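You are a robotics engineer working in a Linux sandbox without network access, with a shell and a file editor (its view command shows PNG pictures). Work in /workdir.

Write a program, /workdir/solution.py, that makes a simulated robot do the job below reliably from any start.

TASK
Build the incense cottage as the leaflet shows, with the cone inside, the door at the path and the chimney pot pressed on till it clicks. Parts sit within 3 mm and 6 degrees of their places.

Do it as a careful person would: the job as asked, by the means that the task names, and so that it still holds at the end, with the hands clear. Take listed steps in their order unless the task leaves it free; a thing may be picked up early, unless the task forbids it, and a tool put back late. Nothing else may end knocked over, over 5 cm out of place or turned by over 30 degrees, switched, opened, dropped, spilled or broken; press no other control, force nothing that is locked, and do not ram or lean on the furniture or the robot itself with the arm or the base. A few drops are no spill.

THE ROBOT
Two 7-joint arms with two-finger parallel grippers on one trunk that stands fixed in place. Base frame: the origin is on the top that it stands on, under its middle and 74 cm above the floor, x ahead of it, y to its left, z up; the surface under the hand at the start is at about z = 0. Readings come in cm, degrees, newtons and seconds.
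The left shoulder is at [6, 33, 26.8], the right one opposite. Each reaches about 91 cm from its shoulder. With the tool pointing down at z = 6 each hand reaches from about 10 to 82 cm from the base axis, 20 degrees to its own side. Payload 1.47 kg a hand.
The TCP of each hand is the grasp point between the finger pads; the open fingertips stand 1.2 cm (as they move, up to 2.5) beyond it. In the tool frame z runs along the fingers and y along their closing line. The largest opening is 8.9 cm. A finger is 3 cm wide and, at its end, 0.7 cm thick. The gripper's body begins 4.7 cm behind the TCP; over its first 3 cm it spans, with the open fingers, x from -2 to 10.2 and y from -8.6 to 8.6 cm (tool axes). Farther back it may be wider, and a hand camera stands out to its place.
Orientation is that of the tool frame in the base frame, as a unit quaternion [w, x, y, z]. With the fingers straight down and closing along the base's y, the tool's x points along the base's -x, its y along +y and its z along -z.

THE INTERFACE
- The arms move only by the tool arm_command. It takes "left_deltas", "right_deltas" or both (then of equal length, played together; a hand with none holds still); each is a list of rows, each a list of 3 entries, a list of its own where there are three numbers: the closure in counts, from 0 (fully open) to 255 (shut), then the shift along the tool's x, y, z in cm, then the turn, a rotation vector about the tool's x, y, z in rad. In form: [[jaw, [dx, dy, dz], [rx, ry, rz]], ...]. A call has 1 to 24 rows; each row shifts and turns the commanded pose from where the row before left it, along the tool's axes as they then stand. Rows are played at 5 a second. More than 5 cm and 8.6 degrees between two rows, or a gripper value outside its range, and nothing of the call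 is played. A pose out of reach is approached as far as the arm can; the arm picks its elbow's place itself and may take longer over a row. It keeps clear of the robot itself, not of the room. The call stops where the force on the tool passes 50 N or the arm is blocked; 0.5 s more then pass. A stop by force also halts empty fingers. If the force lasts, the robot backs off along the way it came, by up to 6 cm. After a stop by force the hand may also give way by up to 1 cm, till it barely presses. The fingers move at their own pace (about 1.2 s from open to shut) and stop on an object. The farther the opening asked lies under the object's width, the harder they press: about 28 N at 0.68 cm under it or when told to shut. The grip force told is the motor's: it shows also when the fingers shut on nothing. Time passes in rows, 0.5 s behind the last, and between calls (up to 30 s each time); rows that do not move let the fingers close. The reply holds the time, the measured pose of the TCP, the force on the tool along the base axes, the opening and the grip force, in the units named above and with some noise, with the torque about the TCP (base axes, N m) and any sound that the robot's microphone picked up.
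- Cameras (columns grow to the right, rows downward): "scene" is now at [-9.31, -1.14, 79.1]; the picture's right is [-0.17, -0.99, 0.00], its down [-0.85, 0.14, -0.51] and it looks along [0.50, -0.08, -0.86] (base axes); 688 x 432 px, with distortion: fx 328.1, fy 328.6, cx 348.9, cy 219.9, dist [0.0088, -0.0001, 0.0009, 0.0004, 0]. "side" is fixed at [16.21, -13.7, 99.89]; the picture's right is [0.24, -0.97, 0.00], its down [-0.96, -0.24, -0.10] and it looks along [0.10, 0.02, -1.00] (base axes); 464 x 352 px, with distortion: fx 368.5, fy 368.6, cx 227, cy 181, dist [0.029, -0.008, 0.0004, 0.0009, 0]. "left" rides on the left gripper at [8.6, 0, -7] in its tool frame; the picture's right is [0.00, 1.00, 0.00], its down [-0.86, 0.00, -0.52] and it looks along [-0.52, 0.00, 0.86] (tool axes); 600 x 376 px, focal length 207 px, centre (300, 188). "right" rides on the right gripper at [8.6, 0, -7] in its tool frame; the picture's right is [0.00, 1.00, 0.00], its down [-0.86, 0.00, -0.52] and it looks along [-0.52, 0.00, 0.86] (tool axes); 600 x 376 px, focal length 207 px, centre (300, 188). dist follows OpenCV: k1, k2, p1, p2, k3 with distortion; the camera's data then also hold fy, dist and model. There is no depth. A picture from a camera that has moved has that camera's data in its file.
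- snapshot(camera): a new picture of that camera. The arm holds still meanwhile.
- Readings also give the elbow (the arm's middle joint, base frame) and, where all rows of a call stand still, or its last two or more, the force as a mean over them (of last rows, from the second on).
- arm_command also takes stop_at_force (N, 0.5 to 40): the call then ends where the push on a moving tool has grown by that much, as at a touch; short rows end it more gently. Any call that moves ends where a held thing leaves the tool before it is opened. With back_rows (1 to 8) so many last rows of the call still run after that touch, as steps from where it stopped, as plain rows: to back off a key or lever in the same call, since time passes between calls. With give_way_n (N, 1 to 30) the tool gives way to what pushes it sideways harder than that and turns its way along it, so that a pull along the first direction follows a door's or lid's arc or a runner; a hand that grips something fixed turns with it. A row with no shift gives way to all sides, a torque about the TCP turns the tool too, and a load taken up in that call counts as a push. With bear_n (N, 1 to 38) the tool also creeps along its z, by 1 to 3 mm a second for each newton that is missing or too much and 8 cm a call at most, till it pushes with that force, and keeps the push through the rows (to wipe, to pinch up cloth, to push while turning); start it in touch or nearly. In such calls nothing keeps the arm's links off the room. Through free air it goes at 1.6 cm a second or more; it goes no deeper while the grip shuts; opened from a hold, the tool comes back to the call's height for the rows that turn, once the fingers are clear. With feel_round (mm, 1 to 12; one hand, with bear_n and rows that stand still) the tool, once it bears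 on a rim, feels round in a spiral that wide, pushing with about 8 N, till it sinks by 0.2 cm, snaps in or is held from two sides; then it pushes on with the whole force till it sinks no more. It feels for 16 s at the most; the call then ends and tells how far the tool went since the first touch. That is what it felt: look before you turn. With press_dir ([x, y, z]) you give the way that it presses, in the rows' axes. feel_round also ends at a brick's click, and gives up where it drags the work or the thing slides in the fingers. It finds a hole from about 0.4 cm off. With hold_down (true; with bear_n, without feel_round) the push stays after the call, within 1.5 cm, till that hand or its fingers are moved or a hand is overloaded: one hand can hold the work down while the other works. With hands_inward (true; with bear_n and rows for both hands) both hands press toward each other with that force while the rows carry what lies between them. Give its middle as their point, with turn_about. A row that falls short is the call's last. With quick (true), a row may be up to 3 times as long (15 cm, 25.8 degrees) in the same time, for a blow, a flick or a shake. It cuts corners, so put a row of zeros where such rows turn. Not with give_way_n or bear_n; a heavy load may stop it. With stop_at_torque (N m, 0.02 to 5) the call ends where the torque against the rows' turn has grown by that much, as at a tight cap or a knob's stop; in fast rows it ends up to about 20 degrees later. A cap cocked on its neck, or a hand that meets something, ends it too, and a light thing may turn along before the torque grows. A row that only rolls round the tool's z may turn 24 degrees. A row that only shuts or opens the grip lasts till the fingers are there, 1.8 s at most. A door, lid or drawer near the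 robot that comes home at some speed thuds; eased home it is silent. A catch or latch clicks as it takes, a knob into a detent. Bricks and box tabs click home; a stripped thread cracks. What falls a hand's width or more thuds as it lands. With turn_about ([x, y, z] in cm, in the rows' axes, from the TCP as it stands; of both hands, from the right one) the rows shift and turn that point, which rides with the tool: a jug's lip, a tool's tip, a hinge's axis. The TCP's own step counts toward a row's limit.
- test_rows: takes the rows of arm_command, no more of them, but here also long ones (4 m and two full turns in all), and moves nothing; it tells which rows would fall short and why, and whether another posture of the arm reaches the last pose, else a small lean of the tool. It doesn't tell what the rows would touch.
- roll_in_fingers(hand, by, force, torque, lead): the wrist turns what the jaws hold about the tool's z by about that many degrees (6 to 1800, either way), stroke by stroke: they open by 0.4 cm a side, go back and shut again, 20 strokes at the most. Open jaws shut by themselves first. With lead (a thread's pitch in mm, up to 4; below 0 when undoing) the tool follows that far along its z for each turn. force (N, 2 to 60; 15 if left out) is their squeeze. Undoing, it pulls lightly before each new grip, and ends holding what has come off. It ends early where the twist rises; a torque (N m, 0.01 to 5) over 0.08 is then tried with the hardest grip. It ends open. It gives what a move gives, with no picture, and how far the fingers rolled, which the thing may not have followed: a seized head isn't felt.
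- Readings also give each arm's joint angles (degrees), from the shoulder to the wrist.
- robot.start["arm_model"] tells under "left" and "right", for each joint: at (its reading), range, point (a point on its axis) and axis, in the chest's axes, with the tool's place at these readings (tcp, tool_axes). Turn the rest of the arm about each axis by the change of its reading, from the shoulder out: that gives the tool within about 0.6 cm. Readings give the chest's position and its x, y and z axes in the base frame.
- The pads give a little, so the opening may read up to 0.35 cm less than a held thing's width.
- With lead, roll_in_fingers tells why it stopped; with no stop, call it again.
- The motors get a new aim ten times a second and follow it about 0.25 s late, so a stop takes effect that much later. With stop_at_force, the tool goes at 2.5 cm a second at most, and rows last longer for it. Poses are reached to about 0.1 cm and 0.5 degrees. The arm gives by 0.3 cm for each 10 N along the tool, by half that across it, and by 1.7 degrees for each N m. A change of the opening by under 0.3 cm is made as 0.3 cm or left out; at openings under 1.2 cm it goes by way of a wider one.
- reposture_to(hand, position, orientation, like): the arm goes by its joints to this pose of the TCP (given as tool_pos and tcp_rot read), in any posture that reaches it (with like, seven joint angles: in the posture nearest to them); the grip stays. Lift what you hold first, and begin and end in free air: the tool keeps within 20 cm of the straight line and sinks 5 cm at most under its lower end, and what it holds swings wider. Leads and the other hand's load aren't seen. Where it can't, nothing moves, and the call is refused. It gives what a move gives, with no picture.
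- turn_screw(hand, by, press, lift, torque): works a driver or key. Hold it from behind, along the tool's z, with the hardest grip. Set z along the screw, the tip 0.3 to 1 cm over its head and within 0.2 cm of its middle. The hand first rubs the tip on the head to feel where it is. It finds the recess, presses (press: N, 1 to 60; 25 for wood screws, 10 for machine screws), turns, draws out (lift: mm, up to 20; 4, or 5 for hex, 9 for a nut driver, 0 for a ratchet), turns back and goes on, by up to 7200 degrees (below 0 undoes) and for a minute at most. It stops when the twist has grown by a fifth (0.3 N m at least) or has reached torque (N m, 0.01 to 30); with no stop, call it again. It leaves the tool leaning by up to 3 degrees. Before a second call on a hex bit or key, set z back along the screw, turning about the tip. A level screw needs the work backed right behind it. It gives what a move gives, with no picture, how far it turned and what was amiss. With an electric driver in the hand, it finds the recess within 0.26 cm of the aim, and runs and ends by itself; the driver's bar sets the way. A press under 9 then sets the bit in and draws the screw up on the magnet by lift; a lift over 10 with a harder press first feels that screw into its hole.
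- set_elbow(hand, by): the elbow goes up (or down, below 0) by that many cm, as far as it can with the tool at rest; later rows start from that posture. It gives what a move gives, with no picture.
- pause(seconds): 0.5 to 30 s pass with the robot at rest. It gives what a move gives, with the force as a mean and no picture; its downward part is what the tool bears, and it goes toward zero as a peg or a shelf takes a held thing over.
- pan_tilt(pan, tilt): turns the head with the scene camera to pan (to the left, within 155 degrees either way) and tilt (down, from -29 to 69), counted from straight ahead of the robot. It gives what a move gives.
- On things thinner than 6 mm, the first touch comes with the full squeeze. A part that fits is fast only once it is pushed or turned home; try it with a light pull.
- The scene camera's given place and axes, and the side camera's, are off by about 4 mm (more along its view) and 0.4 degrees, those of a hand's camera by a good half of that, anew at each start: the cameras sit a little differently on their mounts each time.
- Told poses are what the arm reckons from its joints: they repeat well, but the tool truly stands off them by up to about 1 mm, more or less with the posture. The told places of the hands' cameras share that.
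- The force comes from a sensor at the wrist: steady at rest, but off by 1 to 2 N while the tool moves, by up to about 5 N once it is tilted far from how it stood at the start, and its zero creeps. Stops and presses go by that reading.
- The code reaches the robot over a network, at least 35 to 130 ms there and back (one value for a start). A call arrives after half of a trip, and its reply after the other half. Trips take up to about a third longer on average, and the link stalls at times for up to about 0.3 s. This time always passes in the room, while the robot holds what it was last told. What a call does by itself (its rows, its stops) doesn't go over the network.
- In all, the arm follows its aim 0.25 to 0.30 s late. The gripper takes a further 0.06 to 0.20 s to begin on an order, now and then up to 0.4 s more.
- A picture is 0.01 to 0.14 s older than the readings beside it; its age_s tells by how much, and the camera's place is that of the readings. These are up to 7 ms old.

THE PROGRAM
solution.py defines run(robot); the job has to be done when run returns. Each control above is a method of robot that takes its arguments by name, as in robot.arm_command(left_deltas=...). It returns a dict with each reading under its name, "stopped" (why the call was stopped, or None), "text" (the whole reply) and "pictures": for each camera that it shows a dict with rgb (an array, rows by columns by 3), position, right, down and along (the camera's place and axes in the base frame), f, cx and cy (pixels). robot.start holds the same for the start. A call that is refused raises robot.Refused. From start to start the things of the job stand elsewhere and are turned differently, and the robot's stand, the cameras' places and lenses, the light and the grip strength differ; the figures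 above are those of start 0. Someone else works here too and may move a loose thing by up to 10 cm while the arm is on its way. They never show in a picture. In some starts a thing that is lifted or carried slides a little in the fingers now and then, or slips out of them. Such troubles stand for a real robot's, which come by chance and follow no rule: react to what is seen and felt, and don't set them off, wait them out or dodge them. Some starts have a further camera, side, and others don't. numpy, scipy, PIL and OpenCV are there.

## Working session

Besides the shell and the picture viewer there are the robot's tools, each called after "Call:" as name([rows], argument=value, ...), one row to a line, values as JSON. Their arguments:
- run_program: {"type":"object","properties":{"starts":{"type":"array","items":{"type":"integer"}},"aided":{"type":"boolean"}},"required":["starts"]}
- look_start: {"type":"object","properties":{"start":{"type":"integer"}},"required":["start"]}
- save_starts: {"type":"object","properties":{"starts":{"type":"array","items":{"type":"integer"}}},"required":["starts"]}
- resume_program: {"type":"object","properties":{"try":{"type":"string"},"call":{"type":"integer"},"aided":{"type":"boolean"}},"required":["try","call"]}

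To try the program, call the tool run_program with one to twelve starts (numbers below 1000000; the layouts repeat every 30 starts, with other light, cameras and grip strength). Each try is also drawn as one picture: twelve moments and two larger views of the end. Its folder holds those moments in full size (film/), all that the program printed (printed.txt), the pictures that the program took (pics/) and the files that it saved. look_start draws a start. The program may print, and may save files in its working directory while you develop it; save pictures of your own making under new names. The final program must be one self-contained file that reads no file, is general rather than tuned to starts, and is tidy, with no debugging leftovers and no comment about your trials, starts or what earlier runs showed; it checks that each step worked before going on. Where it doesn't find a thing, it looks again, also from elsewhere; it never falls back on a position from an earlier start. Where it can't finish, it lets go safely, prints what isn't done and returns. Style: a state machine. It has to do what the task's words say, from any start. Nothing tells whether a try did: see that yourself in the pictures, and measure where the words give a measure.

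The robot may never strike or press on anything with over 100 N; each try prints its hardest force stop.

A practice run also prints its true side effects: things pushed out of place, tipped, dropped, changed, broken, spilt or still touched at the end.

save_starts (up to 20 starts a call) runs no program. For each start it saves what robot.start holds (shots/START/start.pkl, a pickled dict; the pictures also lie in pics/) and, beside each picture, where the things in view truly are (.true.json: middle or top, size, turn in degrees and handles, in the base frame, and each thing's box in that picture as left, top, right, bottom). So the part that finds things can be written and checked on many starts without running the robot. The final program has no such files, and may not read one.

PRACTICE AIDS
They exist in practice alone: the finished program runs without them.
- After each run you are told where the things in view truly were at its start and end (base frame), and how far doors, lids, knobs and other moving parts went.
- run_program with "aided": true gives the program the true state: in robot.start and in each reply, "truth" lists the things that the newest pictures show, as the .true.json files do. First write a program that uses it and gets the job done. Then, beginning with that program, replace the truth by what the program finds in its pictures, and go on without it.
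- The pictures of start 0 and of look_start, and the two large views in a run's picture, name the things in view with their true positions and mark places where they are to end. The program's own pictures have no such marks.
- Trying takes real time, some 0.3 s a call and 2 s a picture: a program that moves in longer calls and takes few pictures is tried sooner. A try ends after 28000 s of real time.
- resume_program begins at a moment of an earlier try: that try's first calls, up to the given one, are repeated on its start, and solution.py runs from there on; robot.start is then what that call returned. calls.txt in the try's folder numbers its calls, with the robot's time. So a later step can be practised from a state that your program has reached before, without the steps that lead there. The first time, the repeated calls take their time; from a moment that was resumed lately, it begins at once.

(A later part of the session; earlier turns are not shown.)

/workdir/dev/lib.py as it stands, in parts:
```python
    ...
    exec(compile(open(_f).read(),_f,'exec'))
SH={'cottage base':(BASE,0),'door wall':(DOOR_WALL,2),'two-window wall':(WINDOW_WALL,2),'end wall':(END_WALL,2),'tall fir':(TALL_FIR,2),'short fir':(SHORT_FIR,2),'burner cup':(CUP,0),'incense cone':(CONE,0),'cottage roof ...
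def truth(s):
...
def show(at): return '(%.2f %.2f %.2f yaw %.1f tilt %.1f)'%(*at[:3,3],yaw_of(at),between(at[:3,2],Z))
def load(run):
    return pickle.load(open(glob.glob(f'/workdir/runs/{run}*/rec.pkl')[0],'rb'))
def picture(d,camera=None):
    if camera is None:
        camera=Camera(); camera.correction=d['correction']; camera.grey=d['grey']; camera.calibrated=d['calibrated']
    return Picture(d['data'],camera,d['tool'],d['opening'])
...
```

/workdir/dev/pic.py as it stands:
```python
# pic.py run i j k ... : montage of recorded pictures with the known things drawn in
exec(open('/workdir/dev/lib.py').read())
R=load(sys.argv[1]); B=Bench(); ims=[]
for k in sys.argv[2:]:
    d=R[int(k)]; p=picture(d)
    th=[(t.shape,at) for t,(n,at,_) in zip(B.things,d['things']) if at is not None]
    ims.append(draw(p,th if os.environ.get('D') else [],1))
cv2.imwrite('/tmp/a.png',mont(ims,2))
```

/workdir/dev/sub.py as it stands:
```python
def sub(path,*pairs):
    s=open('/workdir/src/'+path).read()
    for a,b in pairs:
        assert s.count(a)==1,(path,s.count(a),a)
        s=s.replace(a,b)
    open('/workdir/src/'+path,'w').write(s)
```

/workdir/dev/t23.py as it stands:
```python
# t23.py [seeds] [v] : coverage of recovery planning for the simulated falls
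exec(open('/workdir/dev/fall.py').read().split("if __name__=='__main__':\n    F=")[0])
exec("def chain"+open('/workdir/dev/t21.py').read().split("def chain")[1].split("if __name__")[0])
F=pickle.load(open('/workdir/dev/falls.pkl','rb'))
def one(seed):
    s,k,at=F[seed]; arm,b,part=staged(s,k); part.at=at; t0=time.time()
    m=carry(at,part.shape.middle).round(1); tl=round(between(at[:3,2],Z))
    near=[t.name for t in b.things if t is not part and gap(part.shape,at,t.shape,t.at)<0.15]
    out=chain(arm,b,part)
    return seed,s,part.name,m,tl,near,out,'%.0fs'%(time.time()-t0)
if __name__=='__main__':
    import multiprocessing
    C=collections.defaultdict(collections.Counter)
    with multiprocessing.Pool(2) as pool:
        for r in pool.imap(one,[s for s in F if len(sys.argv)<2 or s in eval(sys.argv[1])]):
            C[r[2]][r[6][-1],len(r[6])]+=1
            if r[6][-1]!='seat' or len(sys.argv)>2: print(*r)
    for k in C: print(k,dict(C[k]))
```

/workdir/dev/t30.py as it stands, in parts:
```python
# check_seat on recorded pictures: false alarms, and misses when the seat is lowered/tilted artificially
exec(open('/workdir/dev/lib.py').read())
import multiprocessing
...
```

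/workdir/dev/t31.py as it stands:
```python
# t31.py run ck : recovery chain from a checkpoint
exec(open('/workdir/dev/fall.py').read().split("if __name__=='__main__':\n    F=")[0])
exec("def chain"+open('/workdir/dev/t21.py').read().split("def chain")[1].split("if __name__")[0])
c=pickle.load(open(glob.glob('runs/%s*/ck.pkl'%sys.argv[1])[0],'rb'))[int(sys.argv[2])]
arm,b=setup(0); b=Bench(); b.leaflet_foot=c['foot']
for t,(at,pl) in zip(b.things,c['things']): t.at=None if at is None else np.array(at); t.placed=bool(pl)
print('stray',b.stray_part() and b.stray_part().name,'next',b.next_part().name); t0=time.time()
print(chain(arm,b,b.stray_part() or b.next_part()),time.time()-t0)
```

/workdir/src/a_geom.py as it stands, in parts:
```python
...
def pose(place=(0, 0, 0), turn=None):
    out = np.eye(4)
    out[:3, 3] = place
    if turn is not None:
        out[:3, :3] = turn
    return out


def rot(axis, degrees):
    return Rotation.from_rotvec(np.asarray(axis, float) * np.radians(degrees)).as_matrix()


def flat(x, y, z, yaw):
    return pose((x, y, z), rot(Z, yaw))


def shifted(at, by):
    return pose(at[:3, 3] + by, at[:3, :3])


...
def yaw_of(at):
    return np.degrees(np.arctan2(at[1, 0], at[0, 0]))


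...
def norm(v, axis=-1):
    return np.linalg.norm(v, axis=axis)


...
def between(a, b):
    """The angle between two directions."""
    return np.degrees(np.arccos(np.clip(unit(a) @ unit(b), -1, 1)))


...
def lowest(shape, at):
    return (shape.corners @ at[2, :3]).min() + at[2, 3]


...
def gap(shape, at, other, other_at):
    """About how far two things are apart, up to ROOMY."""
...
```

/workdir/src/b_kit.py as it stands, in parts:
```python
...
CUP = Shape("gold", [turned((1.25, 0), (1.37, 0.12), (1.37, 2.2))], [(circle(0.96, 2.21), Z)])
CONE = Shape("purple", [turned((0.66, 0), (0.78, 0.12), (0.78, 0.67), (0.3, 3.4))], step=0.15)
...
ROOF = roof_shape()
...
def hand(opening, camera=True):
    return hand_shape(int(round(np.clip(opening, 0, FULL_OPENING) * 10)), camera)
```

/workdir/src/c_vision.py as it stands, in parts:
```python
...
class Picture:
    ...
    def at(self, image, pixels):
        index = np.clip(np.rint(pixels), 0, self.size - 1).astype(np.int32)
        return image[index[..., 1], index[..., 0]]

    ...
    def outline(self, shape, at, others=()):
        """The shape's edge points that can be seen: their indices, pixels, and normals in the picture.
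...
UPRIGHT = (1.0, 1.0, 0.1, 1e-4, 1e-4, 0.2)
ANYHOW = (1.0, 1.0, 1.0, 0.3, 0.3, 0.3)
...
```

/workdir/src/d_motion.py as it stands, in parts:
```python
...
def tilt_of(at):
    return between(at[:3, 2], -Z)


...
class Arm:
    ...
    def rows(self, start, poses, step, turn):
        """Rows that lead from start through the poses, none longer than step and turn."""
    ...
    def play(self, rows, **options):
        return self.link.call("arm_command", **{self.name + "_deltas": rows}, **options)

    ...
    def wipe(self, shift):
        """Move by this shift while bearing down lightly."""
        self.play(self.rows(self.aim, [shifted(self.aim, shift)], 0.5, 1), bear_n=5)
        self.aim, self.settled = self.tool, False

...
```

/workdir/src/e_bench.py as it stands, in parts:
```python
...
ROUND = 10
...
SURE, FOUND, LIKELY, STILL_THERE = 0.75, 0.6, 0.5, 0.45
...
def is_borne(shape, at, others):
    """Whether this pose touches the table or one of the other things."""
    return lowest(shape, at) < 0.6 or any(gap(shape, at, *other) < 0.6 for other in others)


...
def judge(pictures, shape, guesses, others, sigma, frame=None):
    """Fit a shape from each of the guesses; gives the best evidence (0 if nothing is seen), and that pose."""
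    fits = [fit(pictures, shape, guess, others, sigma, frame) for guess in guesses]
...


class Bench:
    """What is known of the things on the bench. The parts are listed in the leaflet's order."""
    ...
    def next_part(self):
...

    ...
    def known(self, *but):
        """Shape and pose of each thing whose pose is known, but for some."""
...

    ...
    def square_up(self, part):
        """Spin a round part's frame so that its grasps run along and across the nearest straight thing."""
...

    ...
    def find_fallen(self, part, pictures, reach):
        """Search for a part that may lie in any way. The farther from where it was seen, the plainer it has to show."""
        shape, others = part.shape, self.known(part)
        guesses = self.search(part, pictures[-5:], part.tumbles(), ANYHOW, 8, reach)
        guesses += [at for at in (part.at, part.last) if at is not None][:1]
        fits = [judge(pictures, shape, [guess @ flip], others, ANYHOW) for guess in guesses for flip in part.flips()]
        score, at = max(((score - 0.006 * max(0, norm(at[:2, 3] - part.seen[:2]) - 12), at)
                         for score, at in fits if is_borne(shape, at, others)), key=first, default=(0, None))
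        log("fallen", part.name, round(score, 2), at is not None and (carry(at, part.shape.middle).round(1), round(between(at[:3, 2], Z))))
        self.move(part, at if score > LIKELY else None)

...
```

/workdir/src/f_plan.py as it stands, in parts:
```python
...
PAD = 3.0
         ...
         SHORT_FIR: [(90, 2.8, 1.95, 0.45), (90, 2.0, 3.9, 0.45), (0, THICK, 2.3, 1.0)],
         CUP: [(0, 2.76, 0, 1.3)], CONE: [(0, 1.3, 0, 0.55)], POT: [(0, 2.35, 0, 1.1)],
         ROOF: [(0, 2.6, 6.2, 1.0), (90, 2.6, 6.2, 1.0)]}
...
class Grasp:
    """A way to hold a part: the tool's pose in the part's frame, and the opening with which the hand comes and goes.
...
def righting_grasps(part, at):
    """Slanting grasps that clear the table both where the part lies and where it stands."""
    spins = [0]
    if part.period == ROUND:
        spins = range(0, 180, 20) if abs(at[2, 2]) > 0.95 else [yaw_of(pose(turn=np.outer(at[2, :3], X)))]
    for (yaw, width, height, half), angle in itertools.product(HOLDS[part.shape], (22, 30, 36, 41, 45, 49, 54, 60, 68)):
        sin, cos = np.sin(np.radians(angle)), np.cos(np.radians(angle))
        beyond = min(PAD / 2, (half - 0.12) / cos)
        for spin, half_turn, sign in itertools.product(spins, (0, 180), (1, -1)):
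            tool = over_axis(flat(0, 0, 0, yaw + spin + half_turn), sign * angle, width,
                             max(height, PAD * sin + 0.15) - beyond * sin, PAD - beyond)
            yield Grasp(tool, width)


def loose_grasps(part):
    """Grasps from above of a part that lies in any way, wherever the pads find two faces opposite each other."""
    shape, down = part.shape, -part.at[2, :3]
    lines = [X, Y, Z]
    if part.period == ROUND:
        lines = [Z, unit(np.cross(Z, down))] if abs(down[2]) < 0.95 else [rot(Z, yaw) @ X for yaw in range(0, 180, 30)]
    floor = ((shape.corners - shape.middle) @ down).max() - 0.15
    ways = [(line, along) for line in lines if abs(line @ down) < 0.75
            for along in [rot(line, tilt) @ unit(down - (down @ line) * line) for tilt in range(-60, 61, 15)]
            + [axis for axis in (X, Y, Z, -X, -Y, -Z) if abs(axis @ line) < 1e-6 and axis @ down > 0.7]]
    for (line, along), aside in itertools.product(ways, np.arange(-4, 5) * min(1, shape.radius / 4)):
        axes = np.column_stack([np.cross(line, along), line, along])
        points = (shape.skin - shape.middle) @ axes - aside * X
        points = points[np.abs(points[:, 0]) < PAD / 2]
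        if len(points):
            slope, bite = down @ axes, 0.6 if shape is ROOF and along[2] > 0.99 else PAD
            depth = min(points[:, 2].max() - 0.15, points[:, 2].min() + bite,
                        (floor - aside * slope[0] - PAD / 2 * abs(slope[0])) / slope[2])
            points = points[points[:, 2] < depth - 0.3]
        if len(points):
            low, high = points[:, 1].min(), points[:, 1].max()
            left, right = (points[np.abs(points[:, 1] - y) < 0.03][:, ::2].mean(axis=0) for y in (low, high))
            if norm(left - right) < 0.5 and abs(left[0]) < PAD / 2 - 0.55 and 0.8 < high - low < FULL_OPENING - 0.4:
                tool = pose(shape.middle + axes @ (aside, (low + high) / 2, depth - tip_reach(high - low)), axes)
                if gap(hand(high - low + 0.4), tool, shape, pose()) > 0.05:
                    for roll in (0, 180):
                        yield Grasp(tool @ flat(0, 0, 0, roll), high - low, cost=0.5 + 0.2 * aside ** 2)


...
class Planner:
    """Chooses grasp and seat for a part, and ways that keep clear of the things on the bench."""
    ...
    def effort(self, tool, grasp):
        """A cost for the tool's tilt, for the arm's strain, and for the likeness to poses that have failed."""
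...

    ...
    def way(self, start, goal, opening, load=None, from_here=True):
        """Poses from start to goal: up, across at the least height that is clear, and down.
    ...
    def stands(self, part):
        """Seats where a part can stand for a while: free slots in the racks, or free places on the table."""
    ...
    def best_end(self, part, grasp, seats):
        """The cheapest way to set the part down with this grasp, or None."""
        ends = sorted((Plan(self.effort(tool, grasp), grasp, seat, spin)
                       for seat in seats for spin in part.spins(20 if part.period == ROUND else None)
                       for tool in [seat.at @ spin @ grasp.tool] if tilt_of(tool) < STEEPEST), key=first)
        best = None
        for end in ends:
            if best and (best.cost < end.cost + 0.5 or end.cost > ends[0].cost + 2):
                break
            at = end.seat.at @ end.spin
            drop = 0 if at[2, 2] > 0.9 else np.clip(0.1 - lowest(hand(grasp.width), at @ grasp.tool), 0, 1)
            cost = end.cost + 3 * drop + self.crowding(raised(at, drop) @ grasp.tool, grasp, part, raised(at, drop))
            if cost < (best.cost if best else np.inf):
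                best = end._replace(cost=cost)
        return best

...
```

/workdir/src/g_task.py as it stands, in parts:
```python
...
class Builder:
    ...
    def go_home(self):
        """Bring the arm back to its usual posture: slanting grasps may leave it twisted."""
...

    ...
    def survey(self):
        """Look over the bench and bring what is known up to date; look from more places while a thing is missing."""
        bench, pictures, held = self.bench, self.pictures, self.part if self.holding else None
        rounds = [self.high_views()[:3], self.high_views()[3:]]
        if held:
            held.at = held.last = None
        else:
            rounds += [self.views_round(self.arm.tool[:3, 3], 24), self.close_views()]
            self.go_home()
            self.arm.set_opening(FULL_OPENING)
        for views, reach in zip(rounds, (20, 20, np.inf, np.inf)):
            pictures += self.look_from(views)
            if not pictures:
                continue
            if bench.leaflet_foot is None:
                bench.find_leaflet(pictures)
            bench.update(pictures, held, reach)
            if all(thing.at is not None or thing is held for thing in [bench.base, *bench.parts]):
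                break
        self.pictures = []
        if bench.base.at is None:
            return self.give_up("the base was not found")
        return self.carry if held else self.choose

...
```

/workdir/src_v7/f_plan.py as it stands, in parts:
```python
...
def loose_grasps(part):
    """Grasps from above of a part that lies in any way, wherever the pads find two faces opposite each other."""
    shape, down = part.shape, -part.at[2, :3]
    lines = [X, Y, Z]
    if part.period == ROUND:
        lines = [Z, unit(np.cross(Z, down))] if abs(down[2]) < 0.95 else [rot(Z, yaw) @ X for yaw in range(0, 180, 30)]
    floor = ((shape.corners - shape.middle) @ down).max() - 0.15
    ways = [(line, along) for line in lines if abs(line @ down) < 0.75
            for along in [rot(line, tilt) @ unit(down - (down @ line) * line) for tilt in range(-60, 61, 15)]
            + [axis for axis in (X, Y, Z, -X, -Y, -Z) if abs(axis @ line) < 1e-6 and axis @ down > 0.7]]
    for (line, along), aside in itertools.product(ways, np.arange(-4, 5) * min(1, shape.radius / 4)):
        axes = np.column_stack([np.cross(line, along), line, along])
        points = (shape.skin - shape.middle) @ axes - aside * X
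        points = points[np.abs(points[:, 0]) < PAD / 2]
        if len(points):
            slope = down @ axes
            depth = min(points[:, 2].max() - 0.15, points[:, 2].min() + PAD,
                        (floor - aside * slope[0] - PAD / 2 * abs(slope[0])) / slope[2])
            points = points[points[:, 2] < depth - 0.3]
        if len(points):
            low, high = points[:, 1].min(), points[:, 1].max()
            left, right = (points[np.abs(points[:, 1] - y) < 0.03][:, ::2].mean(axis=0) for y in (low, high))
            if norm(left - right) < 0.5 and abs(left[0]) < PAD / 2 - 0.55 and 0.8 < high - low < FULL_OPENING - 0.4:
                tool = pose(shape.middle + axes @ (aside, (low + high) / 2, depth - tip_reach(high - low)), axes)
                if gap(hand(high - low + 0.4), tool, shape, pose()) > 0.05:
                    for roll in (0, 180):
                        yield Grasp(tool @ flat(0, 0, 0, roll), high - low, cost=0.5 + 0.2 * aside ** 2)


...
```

```bash
cd /workdir && f() { sed -n "/^#$2 /,/^#$3 /p" runs/$1/log.txt | grep -v "refit [^ib]\|refit base\|refit inn\|       \|choose" | cut -c1-140; }; f 048_start73 12 15; f 048_start76 45 72; f 048_start74 29 52
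```

```text
#12 108s/94/20 examine burner cup right
    picture 13 ([30.2, 1.0, 2.6], 142.0, 43, 'in tool', [3.15, 0.23, 11.93])
    picture 14 ([30.2, 1.0, 2.6], 142.0, 43, 'in tool', [2.84, 0.21, 11.92])
    picture 15 ([30.2, 1.0, 2.6], 142.0, 43, 'in tool', [2.78, -0.06, 11.91])
    picture 16 ([30.2, 1.0, 2.6], 142.0, 43, 'in tool', [3.06, -0.18, 11.89])
    fallen burner cup 0.94 (array([30.2,  1. ,  2.7]), 140)
#13 133s/114/27 plan burner cup right
#14 133s/118/30 drag burner cup right
#15 144s/123/30 finish burner cup right
#45 326s/251/32 examine incense cone right
    SET elbow [-3.99, -41.29, 53.59]
    picture 40 ([15.6, -9.9, 0.6], 163.0, 99, 'in tool', [3.33, -0.13, 12.04])
    picture 41 ([15.6, -9.9, 0.6], 163.0, 99, 'in tool', [3.15, 0.18, 12.09])
    picture 42 ([15.6, -9.9, 0.6], 163.0, 99, 'in tool', [2.72, 0.1, 12.06])
    picture 43 ([15.6, -9.9, 0.6], 163.0, 99, 'in tool', [2.92, -0.11, 12.09])
    fallen incense cone 0.97 (array([15.5, -9.8,  0.7]), 99)
#46 349s/267/35 plan incense cone right
    option 6.1 table [ 45. -23.   1.] makeshift tilts 0 7 rolls 17.0 75.0
#47 349s/275/40 approach incense cone right
    picture 44 ([15.6, -9.9, 0.6], 163.0, 99, 'in tool', [0.54, -0.02, 9.16])
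    refit incense cone 0.94 [ 0. -0. -0.] 0.2
#48 368s/282/40 take incense cone right
    picture 45 ([15.6, -9.9, 0.6], 163.0, 99, 'in tool', [0.57, -0.04, 2.22])
    refit incense cone 0.94 [ 0.   -0.   -0.05] 10.4
    gripped 1.56 [0.1, 0.3, 0.3] [-0.002  0.017 -0.046]
#49 376s/287/40 carry incense cone right
#50 380s/291/40 align incense cone right
    picture 46 ([45.0, -24.6, 2.9], 158.0, 99, 'in tool', [0.54, 0.02, 2.09])
    in hand 0.99 [-0.    0.02  0.  ] [ 0. -0.  0.]
#51 380s/291/40 insert incense cone right
    insert short [ 0.02 -0.02  0.12] []
#52 387s/296/40 release incense cone right
#53 389s/298/40 verify incense cone right
    picture 47 ([45.0, -24.5, 0.6], 158.0, 99, 'in tool', [0.59, 0.53, 6.29])
    picture 48 ([45.0, -24.5, 0.6], 158.0, 99, 'in tool', [3.09, 0.08, 10.97])
    refit incense cone 0.96 [0.01 0.01 0.03] 4.2
#55 398s/304/40 examine incense cone right
    picture 49 ([45.0, -24.5, 0.6], 158.0, 99, 'in tool', [3.04, -0.11, 12.08])
    picture 50 ([45.0, -24.5, 0.6], 158.0, 99, 'in tool', [3.0, 0.05, 12.14])
    picture 51 ([45.0, -24.5, 0.6], 158.0, 99, 'in tool', [2.97, 0.07, 12.03])
    picture 52 ([45.0, -24.5, 0.6], 158.0, 99, 'in tool', [2.88, -0.08, 12.08])
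    fallen incense cone 0.97 (array([ 45. , -24.4,   0.7]), 99)
#56 417s/318/43 plan incense cone right
    option 12.0 table [ 45. -39.   0.] makeshift tilts 39 60 rolls 103.0 73.0
#57 417s/320/44 approach incense cone right
    picture 53 ([45.0, -24.5, 0.6], 158.0, 99, 'in tool', [4.91, -0.02, 8.1])
    refit incense cone 0.96 [ 0.01 -0.   -0.02] 3.4
#58 431s/327/44 take incense cone right
    picture 54 ([45.0, -24.5, 0.6], 158.0, 99, 'in tool', [0.57, 0.03, 2.74])
    refit incense cone 0.95 [ 0.01 -0.   -0.  ] 16.5
    gripped 0.0 [0.3, -0.9, 6.0] [0.141 0.016 0.109]
    TAKE FAILED None 0.012554167661417202
#59 439s/332/44 survey incense cone right
    picture 55 ([44.9, -23.9, 0.6], -179.0, 99, 'in tool', [4.95, 5.52, 32.43])
    picture 56 ([44.9, -23.9, 0.6], -179.0, 99, 'in tool', [-2.48, -22.39, 32.25])
    picture 57 ([44.9, -23.9, 0.6], -179.0, 99, 'in tool', [-8.09, 26.4, 32.51])
    refit incense cone 0.94 [-0.46  0.72 -0.08] 10.4
    faces []
#61 462s/347/45 examine incense cone right
    picture 58 ([44.9, -23.9, 0.6], -179.0, 99, 'in tool', [3.1, -0.28, 11.91])
    picture 59 ([44.9, -23.9, 0.6], -179.0, 99, 'in tool', [3.18, 0.14, 11.94])
    picture 60 ([44.9, -23.9, 0.6], -179.0, 99, 'in tool', [2.95, 0.27, 11.97])
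    picture 61 ([44.9, -23.9, 0.6], -179.0, 99, 'in tool', [2.84, -0.05, 11.93])
    fallen incense cone 0.96 (array([ 44.9, -23.8,   0.7]), 100)
#62 482s/363/48 plan incense cone right
    option 30.2 table [ 45. -39.   0.] makeshift tilts 40 60 rolls 109.0 67.0
#63 482s/365/49 approach incense cone right
    picture 62 ([44.9, -23.9, 0.6], -179.0, 99, 'in tool', [5.0, -0.02, 8.03])
    refit incense cone 0.95 [ 0.01 -0.   -0.05] 0.2
#64 497s/372/49 take incense cone right
    picture 63 ([44.9, -23.9, 0.6], -179.0, 99, 'in tool', [0.5, -0.01, 2.68])
    refit incense cone 0.96 [ 0.01  0.   -0.02] 4.9
    STOP  the held thing left the tool; the commanded pose is now the measured one
    gripped 0.0 [-0.4, 1.3, 0.2] [ 0.01  -0.014  0.049]
    TAKE FAILED None 0.0251050871665435
#65 504s/377/49 survey incense cone right
    picture 64 ([37.3, -25.0, 0.6], -116.0, 99, 'in tool', [-2.64, 6.65, 32.39])
    picture 65 ([37.3, -25.0, 0.6], -116.0, 99, 'in tool', [-8.64, -17.46, 32.49])
    picture 66 ([37.3, -25.0, 0.6], -116.0, 99, 'in tool', [-14.43, 22.4, 32.53])
    refit incense cone 0 [ 0.54  1.18 -1.18] 24.6
    candidate incense cone 0.56 [ 35.9 -24.2   0. ]
    candidate incense cone 0.59 [ 35.9 -24.2   0. ]
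    faces []
    fallen incense cone 0.9 (array([ 37.2, -24.8,   0.6]), 99)
#67 527s/394/53 examine incense cone right
    picture 67 ([37.3, -25.0, 0.6], -116.0, 99, 'in tool', [3.2, -0.18, 11.98])
    picture 68 ([37.3, -25.0, 0.6], -116.0, 99, 'in tool', [3.2, 0.17, 12.02])
    picture 69 ([37.3, -25.0, 0.6], -116.0, 99, 'in tool', [2.96, 0.21, 11.94])
    picture 70 ([37.3, -25.0, 0.6], -116.0, 99, 'in tool', [2.79, -0.07, 11.99])
    fallen incense cone 0.92 (array([ 37.3, -24.9,   0.7]), 99)
#68 550s/410/55 plan incense cone right
#69 550s/415/60 drag incense cone right
    DRAG [ 37.3 -24.9   4.1] [ 40.2 -25.6   4.1]
    dragged [ 40.17 -25.6    2.86] [-0.1  0.5 -0.6]
#70 576s/431/62 survey incense cone right
    picture 71 ([37.2, -24.9, 0.5], -116.0, 98, 'in tool', [-2.81, 6.38, 32.52])
    picture 72 ([37.2, -24.9, 0.5], -116.0, 98, 'in tool', [-8.81, -17.51, 32.39])
    picture 73 ([37.2, -24.9, 0.5], -116.0, 98, 'in tool', [-14.63, 22.47, 32.48])
    candidate incense cone 0.61 [ 35.9 -24.1   0. ]
    candidate incense cone 0.59 [ 35.9 -24.1   0. ]
    faces []
    fallen incense cone 0.87 (array([ 37.1, -24.7,   0.6]), 97)
#72 596s/446/65 examine incense cone right
#29 195s/154/24 examine incense cone right
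    picture 27 ([25.7, -22.8, 0.6], 0.0, 99, 'in tool', [1.11, -0.6, 11.18])
    picture 28 ([25.7, -22.8, 0.6], 0.0, 99, 'in tool', [3.52, -1.91, 11.2])
    picture 29 ([25.7, -22.8, 0.6], 0.0, 99, 'in tool', [4.92, 0.44, 11.22])
    picture 30 ([25.7, -22.8, 0.6], 0.0, 99, 'in tool', [2.81, 2.02, 11.22])
    fallen incense cone 0.93 (array([ 25.6, -22.9,   0.6]), 99)
#30 218s/170/27 plan incense cone right
    option 10.5 table [ 21. -15.   1.] makeshift tilts 0 2 rolls 214.0 219.0
#31 218s/175/29 approach incense cone right
    picture 31 ([25.7, -22.8, 0.6], 0.0, 99, 'in tool', [1.06, 0.12, 9.06])
    refit incense cone 0.92 [ 0.   -0.01  0.04] 0.6
#32 229s/178/29 take incense cone right
    picture 32 ([25.7, -22.8, 0.6], 0.0, 99, 'in tool', [1.02, 0.04, 2.05])
    refit incense cone 0.91 [0.   0.   0.03] 1.0
    gripped 1.56 [1.3, 0.3, 0.8] [ 0.039 -0.028 -0.033]
#33 236s/183/30 carry incense cone right
#34 238s/186/30 align incense cone right
    picture 33 ([21.1, -12.9, 2.9], 27.0, 98, 'in tool', [0.97, 0.06, 2.03])
    in hand 0.79 [ 0.21 -0.01 -0.17] [-0.  -2.7  0.4]
#35 238s/186/30 insert incense cone right
    insert short [-0.05 -0.04 -0.07] []
#36 244s/190/30 release incense cone right
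#37 247s/192/30 verify incense cone right
    picture 34 ([21.1, -12.6, 0.6], 28.0, 99, 'in tool', [0.85, 0.31, 6.16])
    picture 35 ([21.1, -12.6, 0.6], 28.0, 99, 'in tool', [3.22, -0.22, 10.97])
    refit incense cone 0.93 [0.04 0.22 0.04] 5.3
#39 256s/197/30 examine incense cone right
    picture 36 ([21.1, -12.6, 0.6], 28.0, 99, 'in tool', [2.94, -0.09, 12.03])
    picture 37 ([21.1, -12.6, 0.6], 28.0, 99, 'in tool', [3.19, -0.04, 11.97])
    picture 38 ([21.1, -12.6, 0.6], 28.0, 99, 'in tool', [3.09, 0.12, 12.05])
    picture 39 ([21.1, -12.6, 0.6], 28.0, 99, 'in tool', [2.95, 0.17, 12.02])
    fallen incense cone 0.94 (array([ 21. , -12.7,   0.6]), 100)
#40 273s/210/32 plan incense cone right
    option 7.6 table [ 21. -16.   0.] makeshift tilts 40 60 rolls 202.0 29.0
#41 273s/212/33 approach incense cone right
    picture 40 ([21.1, -12.6, 0.6], 28.0, 99, 'in tool', [5.11, 0.16, 8.03])
    refit incense cone 0.94 [ 0.    0.   -0.03] 7.6
#42 282s/215/33 take incense cone right
    picture 41 ([21.1, -12.6, 0.6], 28.0, 99, 'in tool', [0.55, 0.12, 2.75])
    refit incense cone 0.95 [0. 0. 0.] 6.4
    gripped 0.79 [-0.1, 0.8, 1.9] [0.011 0.03  0.141]
    TAKE FAILED None 0.003997614385109369
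#43 290s/220/33 survey incense cone right
    picture 42 ([21.1, -12.6, 0.5], 45.0, 98, 'in tool', [-18.87, -0.2, 32.58])
    picture 43 ([21.1, -12.6, 0.5], 45.0, 98, 'in tool', [-26.0, -15.3, 32.66])
    picture 44 ([21.1, -12.6, 0.5], 45.0, 98, 'in tool', [-22.52, 6.68, 32.44])
    refit incense cone 0.91 [ 0.06 -0.03 -0.09] 5.4
    faces []
#45 311s/234/35 examine incense cone right
    picture 45 ([21.1, -12.6, 0.5], 45.0, 98, 'in tool', [2.93, -0.2, 12.02])
    picture 46 ([21.1, -12.6, 0.5], 45.0, 98, 'in tool', [3.25, -0.12, 12.0])
    picture 47 ([21.1, -12.6, 0.5], 45.0, 98, 'in tool', [3.11, 0.19, 12.02])
    picture 48 ([21.1, -12.6, 0.5], 45.0, 98, 'in tool', [2.74, 0.16, 11.99])
    fallen incense cone 0.96 (array([ 21. , -12.7,   0.6]), 100)
#46 331s/248/37 plan incense cone right
    option 9.8 table [ 18. -13.   0.] makeshift tilts 59 41 rolls 20.0 182.0
#47 331s/250/38 approach incense cone right
    picture 49 ([21.1, -12.6, 0.5], 45.0, 98, 'in tool', [-7.18, -0.05, 6.1])
    refit incense cone 0.93 [-0.01  0.   -0.01] 3.0
#48 347s/258/38 take incense cone right
    picture 50 ([21.1, -12.6, 0.5], 45.0, 98, 'in tool', [-1.08, -0.13, 2.52])
    refit incense cone 0.9 [ 0.01  0.01 -0.03] 1.5
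    gripped 1.01 [-0.8, 0.5, 0.3] [-0.05  -0.018  0.028]
#49 354s/263/38 carry incense cone right
#50 361s/269/38 align incense cone right
    picture 51 ([18.1, -13.0, 4.2], 71.0, 2, 'in tool', [-1.02, 0.07, 2.47])
    in hand 0.56 [0.   0.1  0.12] [-0.   0.   0.2]
#51 361s/269/38 insert incense cone right
    insert short [ 0.05 -0.01  0.08] []
#52 367s/274/38 release incense cone right
```

```bash
cd /workdir && python3 dev/pic.py 048_start73 13 14 15 16; cat > /tmp/d.py <<'EOF'
exec(open('/workdir/dev/t31.py').read().split("print('stray'")[0])
part=b.next_part(); P=Planner(b,arm); b.square_up(part)
print(part.at.round(2))
for g in loose_grasps(part):
    tool=part.at@g.tool
    print(round(g.width,2),'tilt %.0f'%tilt_of(tool),'line',tool[:3,1].round(1),'eff %.1f'%P.effort(tool,g),[(t.name[:6],round(gap(hand(g.opening),tool,t.shape,t.at),2)) for t in b.things if t is not part and gap(hand(g.opening),tool,t.shape,t.at)<0.3])
EOF
timeout 100 python3 /tmp/d.py 048_start73 13 | awk 'NR<5||NR%6==0' | head -30
```

```text
[[ 2.000e-02 -1.000e+00 -7.000e-02  3.027e+01]
 [-7.700e-01 -6.000e-02  6.400e-01  3.000e-01]
 [-6.400e-01  4.000e-02 -7.700e-01  3.520e+00]
 [ 0.000e+00  0.000e+00  0.000e+00  1.000e+00]]
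2.74 tilt 60 line [1.  0.1 0. ] eff 4.0 [('rack', np.float64(0.01))]
2.74 tilt 60 line [1.  0.1 0. ] eff 4.0 [('base', np.float64(-0.7))]
2.74 tilt 45 line [1.  0.1 0. ] eff 2.2 [('base', np.float64(-0.22))]
2.74 tilt 30 line [1.  0.1 0. ] eff 1.0 [('base', np.float64(0.24)), ('rack', np.float64(0.08))]
2.74 tilt 30 line [1.  0.1 0. ] eff 1.0 [('base', np.float64(-0.63))]
2.74 tilt 15 line [1.  0.1 0. ] eff 0.2 [('base', np.float64(-0.05)), ('rack', np.float64(-0.18))]
2.74 tilt 0 line [1.  0.1 0. ] eff 0.0 [('rack', np.float64(-0.56)), ('two-wi', np.float64(-0.29))]
2.74 tilt 0 line [1.  0.1 0. ] eff 0.0 [('base', np.float64(-0.5)), ('rack', np.float64(-0.06))]
2.74 tilt 15 line [ 1.   0.1 -0. ] eff 0.2 [('rack', np.float64(-0.79)), ('two-wi', np.float64(-0.29)), ('door w', np.float64(-0.64))]
2.74 tilt 15 line [ 1.   0.1 -0. ] eff 0.2 [('base', np.float64(-0.48)), ('rack', np.float64(0.09)), ('two-wi', np.float64(-0.29)), ('door w', np.float64(-1.3))]
2.74 tilt 30 line [ 1.   0.1 -0. ] eff 1.0 [('base', np.float64(0.3)), ('rack', np.float64(-0.48)), ('two-wi', np.float64(-0.29)), ('door w', np.float64(-0.5))]
2.74 tilt 30 line [ 1.   0.1 -0. ] eff 1.0 [('base', np.float64(-0.22)), ('two-wi', np.float64(-0.29)), ('door w', np.float64(-1.06))]
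2.74 tilt 45 line [ 1.   0.1 -0. ] eff 2.2 [('rack', np.float64(-0.18)), ('two-wi', np.float64(-0.28)), ('door w', np.float64(-1.65))]
2.74 tilt 45 line [ 1.   0.1 -0. ] eff 2.2 [('base', np.float64(0.09)), ('rack', np.float64(-0.1)), ('two-wi', np.float64(-0.29)), ('door w', np.float64(-1.22))]
2.74 tilt 60 line [ 1.   0.1 -0. ] eff 4.0 [('base', np.float64(0.2)), ('rack', np.float64(-1.08)), ('two-wi', np.float64(-0.28)), ('door w', np.float64(-3.31))]
2.74 tilt 40 line [1.  0.1 0. ] eff 1.8 []
2.74 tilt 40 line [1.  0.1 0. ] eff 1.8 [('base', np.float64(-0.35))]
```

View /tmp/a.png

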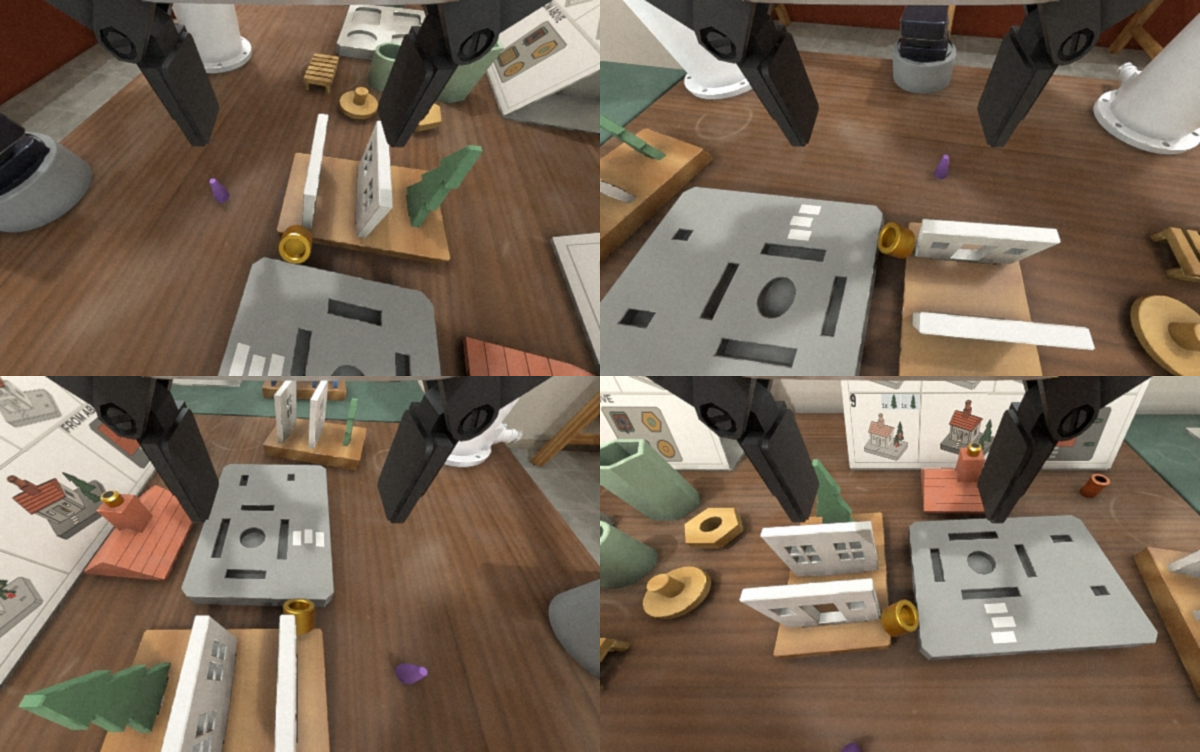

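```bash
cd /workdir && cat > dev/t32.py <<'EOF'
# up/down scores of cup and pot in recorded close looks
exec(open('/workdir/dev/lib.py').read())
for f in sorted(glob.glob('runs/0[345]*/rec.pkl')):
    R=pickle.load(open(f,'rb')); CK=pickle.load(open(f.replace('rec.','ck.'),'rb'))
    for ck,g in itertools.groupby(R,key=lambda d:d.get('ck')):
        g=list(g)
        if g[0]['state']!='examine' or g[0]['part'] not in ('burner cup','chimney pot') or not g[0]['truth'] or ck is None or ck+1>=len(CK): continue
        b=Bench()
        if len(CK[ck+1]['things'])!=len(b.things): continue
        for t,(at,placed) in zip(b.things,CK[ck+1]['things']): t.at=None if at is None else np.array(at)
        p=[p for p in b.parts if p.name==g[0]['part']][0]
        tr=[t['tilt'] for t in g[0]['truth'] if t['name']==p.name]
        if p.at is None or not tr: continue
        P=[picture(d) for d in g]; r=[]
        for flip in (pose(),pose(p.shape.middle,rot(Y,180))@pose(-p.shape.middle)):
            s,at=judge(P,p.shape,[p.at@flip],b.known(p),ANYHOW); n=sum(p.shape.is_mark[q.outline(p.shape,at,b.known(p))[0]].sum() for q in P); r.append((round(between(at[:3,2],Z)),round(s,2),int(n)))
        print(f[5:16],ck,p.name,'true',tr[0],r)
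EOF
timeout 500 python3 dev/t32.py
```

```text
035_start48 12 burner cup true 180 [(179, 0.88, 0), (3, 0.61, 96)]
035_start52 16 burner cup true 0 [(0, 0.93, 96), (178, 0.87, 0)]
039_start58 12 burner cup true 0 [(0, 0.93, 96), (179, 0.84, 0)]
039_start61 217 chimney pot true 155 [(155, 0.91, 96), (28, 0.73, 96)]
043_start66 93 chimney pot true 180 [(5, 0.6, 96), (176, 0.96, 96)]
043_start67 14 burner cup true 0 [(2, 0.96, 96), (168, 0.76, 0)]
043_start67 93 chimney pot true 180 [(180, 0.93, 96), (5, 0.65, 96)]
043_start67 99 chimney pot true 180 [(179, 0.86, 96), (0, 0.46, 96)]
043_start67 105 chimney pot true 180 [(179, 0.85, 96), (4, 0.58, 96)]
043_start67 116 chimney pot true 87 [(86, 0.61, 24), (90, 0.53, 0)]
043_start67 154 chimney pot true 0 [(9, 0.93, 96), (174, 0.72, 96)]
043_start68 109 chimney pot true 87 [(86, 0.83, 0), (95, 0.67, 10)]
043_start68 119 chimney pot true 87 [(87, 0.85, 15), (94, 0.74, 24)]
043_start68 147 chimney pot true 0 [(1, 0.98, 96), (178, 0.85, 96)]
043_start68 190 chimney pot true 0 [(1, 0.97, 96), (178, 0.82, 96)]
043_start69 83 chimney pot true 87 [(87, 0.88, 0), (95, 0.76, 24)]
043_start69 94 chimney pot true 87 [(87, 0.81, 0), (94, 0.73, 0)]
045_start66 131 chimney pot true 87 [(89, 0.88, 0), (92, 0.65, 0)]
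045_start66 142 chimney pot true 87 [(88, 0.83, 0), (93, 0.66, 0)]
045_start69 83 chimney pot true 87 [(87, 0.81, 24), (95, 0.75, 24)]
045_start69 93 chimney pot true 87 [(86, 0.82, 24), (95, 0.75, 24)]
048_start73 12 burner cup true 43 [(140, 0.92, 0), (42, 0.91, 96)]
048_start74 12 burner cup true 0 [(0, 0.94, 96), (180, 0.86, 0)]
048_start75 12 burner cup true 0 [(1, 0.93, 96), (179, 0.88, 0)]
048_start76 20 burner cup true 0 [(1, 0.92, 96), (179, 0.88, 0)]
048_start76 28 burner cup true 0 [(1, 0.93, 96), (179, 0.88, 0)]
```

```bash
cd /workdir && cat > /tmp/e5.py <<'EOF'
exec(open('/workdir/dev/sub.py').read())
sub('d_motion.py',
("self.play(self.rows(self.aim, [shifted(self.aim, shift)], 0.5, 1), bear_n=5)","self.play(self.rows(self.aim, [self.aim] * 3 + [shifted(self.aim, shift)], 0.5, 1), bear_n=5)"))
sub('f_plan.py',
("CONE: [(0, 1.3, 0, 0.55)]","CONE: [(0, 1.45, 0, 0.67)]"),
('''    """Slanting grasps that clear the table both where the part lies and where it stands."""
    spins = [0]
''','''    """Slanting grasps that clear the table both where the part lies and where it stands.

    The cone is too thin up there: it is gripped lower, and let go just over the table.
    """
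    spins, spare = [0], -0.5 if part.shape is CONE else 0.15
'''),
("PAD * sin + 0.15) - beyond","PAD * sin + spare) - beyond"),
("drop = 0 if at[2, 2] > 0.9 else np.clip(0.1 - lowest(hand(grasp.width), at @ grasp.tool), 0, 1)",
 "drop = np.clip(0.1 - lowest(hand(grasp.width), at @ grasp.tool), 0, 0.6 if at[2, 2] > 0.9 else 1)"),
("""    for (line, along), aside in itertools.product(ways, np.arange(-4, 5) * min(1, shape.radius / 4)):
""","""    asides, bites = np.arange(-4, 5) * min(1, shape.radius / 4), (PAD, 0.6 if shape is ROOF else 1.8)
    for (line, along), aside, bite in itertools.product(ways, asides, bites):
"""),
("""            slope, bite = down @ axes, 0.6 if shape is ROOF and along[2] > 0.99 else PAD
            depth = min(points[:, 2].max() - 0.15, points[:, 2].min() + bite,
                        (floor - aside * slope[0] - PAD / 2 * abs(slope[0])) / slope[2])
            points = points[points[:, 2] < depth - 0.3]
        if len(points):
""","""            slope = down @ axes
            deepest = min(points[:, 2].max() - 0.15, (floor - aside * slope[0] - PAD / 2 * abs(slope[0])) / slope[2])
            depth = min(deepest, points[:, 2].min() + bite)
            points = points[points[:, 2] < depth - 0.3]
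        if len(points) and (bite == PAD or depth < deepest):
"""),
("""                    for roll in (0, 180):
                        yield Grasp(tool @ flat(0, 0, 0, roll), high - low, cost=0.5 + 0.2 * aside ** 2)
""","""                    for roll, play in itertools.product((0, 180), (1.2, 0.5)):
                        cost = 0.5 + 0.2 * aside ** 2 + 2 * (bite < PAD) + 3 * (play < 1)
                        yield Grasp(tool @ flat(0, 0, 0, roll), high - low, play, cost=cost)
"""))
sub('e_bench.py',
('''        """Search for a part that may lie in any way. The farther from where it was seen, the plainer it has to show."""
''','''        """Search for a part that may lie in any way.

        The farther from where it was seen, the plainer it has to show. So has a cup upside down, which shows no hollow.
        """
        def doubt(at):
            return 0.006 * max(0, norm(at[:2, 3] - part.seen[:2]) - 12) + 0.08 * (shape is CUP and at[2, 2] < -0.3)

'''),
("""        score, at = max(((score - 0.006 * max(0, norm(at[:2, 3] - part.seen[:2]) - 12), at)
                         for score, at in fits if is_borne(shape, at, others)), key=first, default=(0, None))
""","""        score, at = max(((score - doubt(at), at) for score, at in fits if is_borne(shape, at, others)),
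                        key=first, default=(0, None))
        if score > LIKELY and between(at[:3, 2], Z) < 8:
            level_score, level = judge(pictures, shape, [flat(*at[:3, 3], yaw_of(at))], others, UPRIGHT)
            at = level if level_score > score - 0.04 else at
"""))
sub('g_task.py',
("""            self.go_home()
            return self.choose if bench.refit""","""            self.go_home()
            part.doubtful = part.period == ROUND
            return self.choose if bench.refit"""))
EOF
python3 /tmp/e5.py && ./build.sh && timeout 100 python3 dev/t31.py 048_start73 13; timeout 100 python3 dev/t31.py 048_start76 68;  timeout 100 python3 dev/t31.py 048_start76 46; timeout 100 python3 dev/t31.py 045_start67 67; timeout 100 python3 dev/t31.py 048_start74 30
```

```text
stray None next burner cup
['table-bed(16 0°>50°)', 'table(5 41°>49°)', 'seat'] 10.225350618362427
stray None next incense cone
['68 [ 3. -1.]', 'PUSH'] 8.362979650497437
stray None next incense cone
['table-bed(8 0°>7°)', 'table(8 64°>36°)', 'seat'] 6.9074485301971436
stray None next roof
['table-bed(8 38°>58°)', 'table(11 62°>60°)', 'seat'] 8.185073375701904
stray None next incense cone
['table-bed(10 0°>2°)', 'table(9 59°>41°)', 'seat'] 6.98746395111084
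```

```bash
cd /workdir && time timeout 570 python3 dev/t23.py "range(300)" 2>&1 | tail -22 | cut -c1-200; f() { sed -n "/^#$2 /,/^#$3 /p" runs/$1/log.txt | grep -v "refit [^ib]\|refit base\|refit inn\|       \|choose" | cut -c1-140; }; f 048_start76 5 14
```

```text
208 26 tall fir [ 37.2 -19.2   6.3] 42 ['base', 'short fir'] ['rack(5 20°>22°)', 'rack(0 0°>0°)', 'rack(0 0°>0°)', 'rack(0 0°>0°)', 'rack(0 0°>0°)', 'LOOP'] 1s
215 26 tall fir [51.6  1.   1.5] 103 ['rack'] ['table-bed(1 16°>0°)', 'rack(5 41°>49°)', 'rack(0 0°>0°)', 'rack(0 0°>0°)', 'rack(0 0°>0°)', 'LOOP'] 5s
223 10 short fir [ 32.9 -39.6   5.4] 0 ['rack'] ['rack(0 0°>0°)', 'rack(0 0°>0°)', 'rack(0 0°>0°)', 'rack(0 0°>0°)', 'rack(0 0°>0°)', 'LOOP'] 1s
229 16 short fir [ 25.2 -30.9   1.2] 98 ['rack'] ['70 [-3. -1.]', 'PUSH'] 9s
234 13 short fir [ 25.3 -28.9   5.4] 0 ['rack'] ['rack(1 15°>15°)', 'rack(1 15°>15°)', 'rack(1 15°>15°)', 'rack(1 15°>15°)', 'rack(1 15°>15°)', 'LOOP'] 1s
236 16 short fir [ 26.1 -35.8   5.4] 0 ['rack'] ['rack(1 15°>15°)', 'rack(1 15°>15°)', 'rack(1 15°>15°)', 'rack(1 15°>15°)', 'rack(1 15°>15°)', 'LOOP'] 1s
249 21 tall fir [ 35.6 -28.5   2.9] 90 ['base', 'short fir'] ['230 [ 7. -2.]', 'PUSH'] 8s
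260 28 tall fir [39.6  2.6  2.5] 118 ['rack'] ['table-bed(1 0°>17°)', 'rack(14 47°>54°)', 'rack(0 0°>0°)', 'rack(0 0°>0°)', 'rack(0 0°>0°)', 'LOOP'] 8s
274 15 tall fir [45.4 10.9  1.7] 105 ['rack'] ['table-bed(1 18°>0°)', 'rack(5 36°>54°)', 'rack(0 0°>0°)', 'rack(0 0°>0°)', 'rack(0 0°>0°)', 'LOOP'] 4s
275 6 tall fir [ 37.2 -23.5   3.6] 105 ['base', 'rack'] ['rack(7 51°>54°)', 'rack(0 0°>0°)', 'rack(0 0°>0°)', 'rack(0 0°>0°)', 'rack(0 0°>0°)', 'LOOP'] 2s
280 11 tall fir [41.   8.3  2.5] 90 ['rack'] ['rack(6 36°>54°)', 'rack(0 0°>0°)', 'rack(0 0°>0°)', 'rack(0 0°>0°)', 'rack(0 0°>0°)', 'LOOP'] 1s
287 27 short fir [ 31.1 -17.    2.9] 90 ['base'] ['rack(6 60°>30°)', 'rack(1 22°>22°)', 'rack(1 15°>15°)', 'rack(0 0°>0°)', 'rack(0 0°>0°)', 'LOOP'] 1s
roof {('seat', 1): 22, ('seat', 3): 5}
two-window wall {('seat', 2): 11, ('seat', 1): 1, ('seat', 3): 2}
tall fir {('LOOP', 6): 27, ('PUSH', 2): 1}
door wall {('seat', 3): 8, ('seat', 2): 4, ('seat', 1): 4}
outer end wall {('seat', 3): 3, ('seat', 2): 10, ('seat', 1): 3}
short fir {('LOOP', 6): 20, ('PUSH', 2): 1}
incense cone {('seat', 2): 1, ('seat', 3): 5, ('seat', 1): 2}
inner end wall {('seat', 3): 6, ('seat', 2): 10}
burner cup {('seat', 1): 7, ('seat', 2): 2, ('seat', 3): 1}
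chimney pot {('seat', 2): 5, ('seat', 3): 7, ('seat', 1): 3}
#5 55s/50/12 plan burner cup right
    option 16.4 table [ 15. -18.   0.] makeshift tilts 22 22 rolls 179.0 156.0
#6 55s/57/13 approach burner cup right
    picture 8 ([11.9, -26.1, 1.1], -163.0, 0, 'in tool', [2.32, -0.06, 8.64])
    refit burner cup 0.86 [-0.06 -0.05  0.  ] 0.6
#7 73s/62/13 take burner cup right
    SHORT 2.56 0.1
    TAKE FAILED fell short None
#8 77s/63/13 survey burner cup right
    UNTWIST [111.5, -46.1, -51.6, 120.1, -34.6, 92.3, 48.9]
    picture 9 ([11.9, -26.1, 1.1], -163.0, 0, 'in tool', [-27.97, 8.02, 31.87])
    picture 10 ([11.9, -26.1, 1.1], -163.0, 0, 'in tool', [-29.84, -3.79, 32.03])
    picture 11 ([11.9, -26.1, 1.1], -163.0, 0, 'in tool', [-34.9, 6.86, 31.88])
    refit burner cup 0.83 [-0.08  0.09  0.07] 0.6
    refit incense cone 1.0 [-0.08  0.03  0.02] 1.4
    faces []
#10 102s/80/15 examine burner cup right
    unreached right hand would fall short: row 8 (row 8: the arm would meet the robot's body; short by 11.0 cm and 4.0 degrees; no clear pos
    unreached right hand would fall short: row 8 (row 8: the arm would meet the robot's body; short by 19.7 cm and 2.0 degrees; no clear pos
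    unreached right hand would fall short: row 8 (row 8: the arm would meet the robot's body; short by 19.6 cm and 4.0 degrees; no clear pos
    unreached right hand would fall short: row 8 (row 8: the arm would meet the robot's body; short by 9.1 cm and 7.0 degrees; no clear post
#11 102s/82/15 plan burner cup right
    option 27.9 table [12. -9.  0.] makeshift tilts 45 45 rolls 2.0 298.0
#12 102s/84/15 approach burner cup right
    picture 12 ([11.9, -26.1, 1.1], -163.0, 0, 'in tool', [-4.96, -0.31, 7.51])
    refit burner cup 1.0 [0.08 0.01 0.  ] 0.0
#13 116s/90/15 take burner cup right
    picture 13 ([11.9, -26.1, 1.1], -163.0, 0, 'in tool', [-0.03, -0.15, 2.63])
    refit burner cup 0.97 [0.03 0.01 0.03] 0.0
    gripped 2.81 [1.2, 1.0, -0.6] [-0.073 -0.061  0.025]
#14 123s/95/15 carry burner cup right
real	4m1.438s
user	7m57.181s
sys	0m0.196s
```

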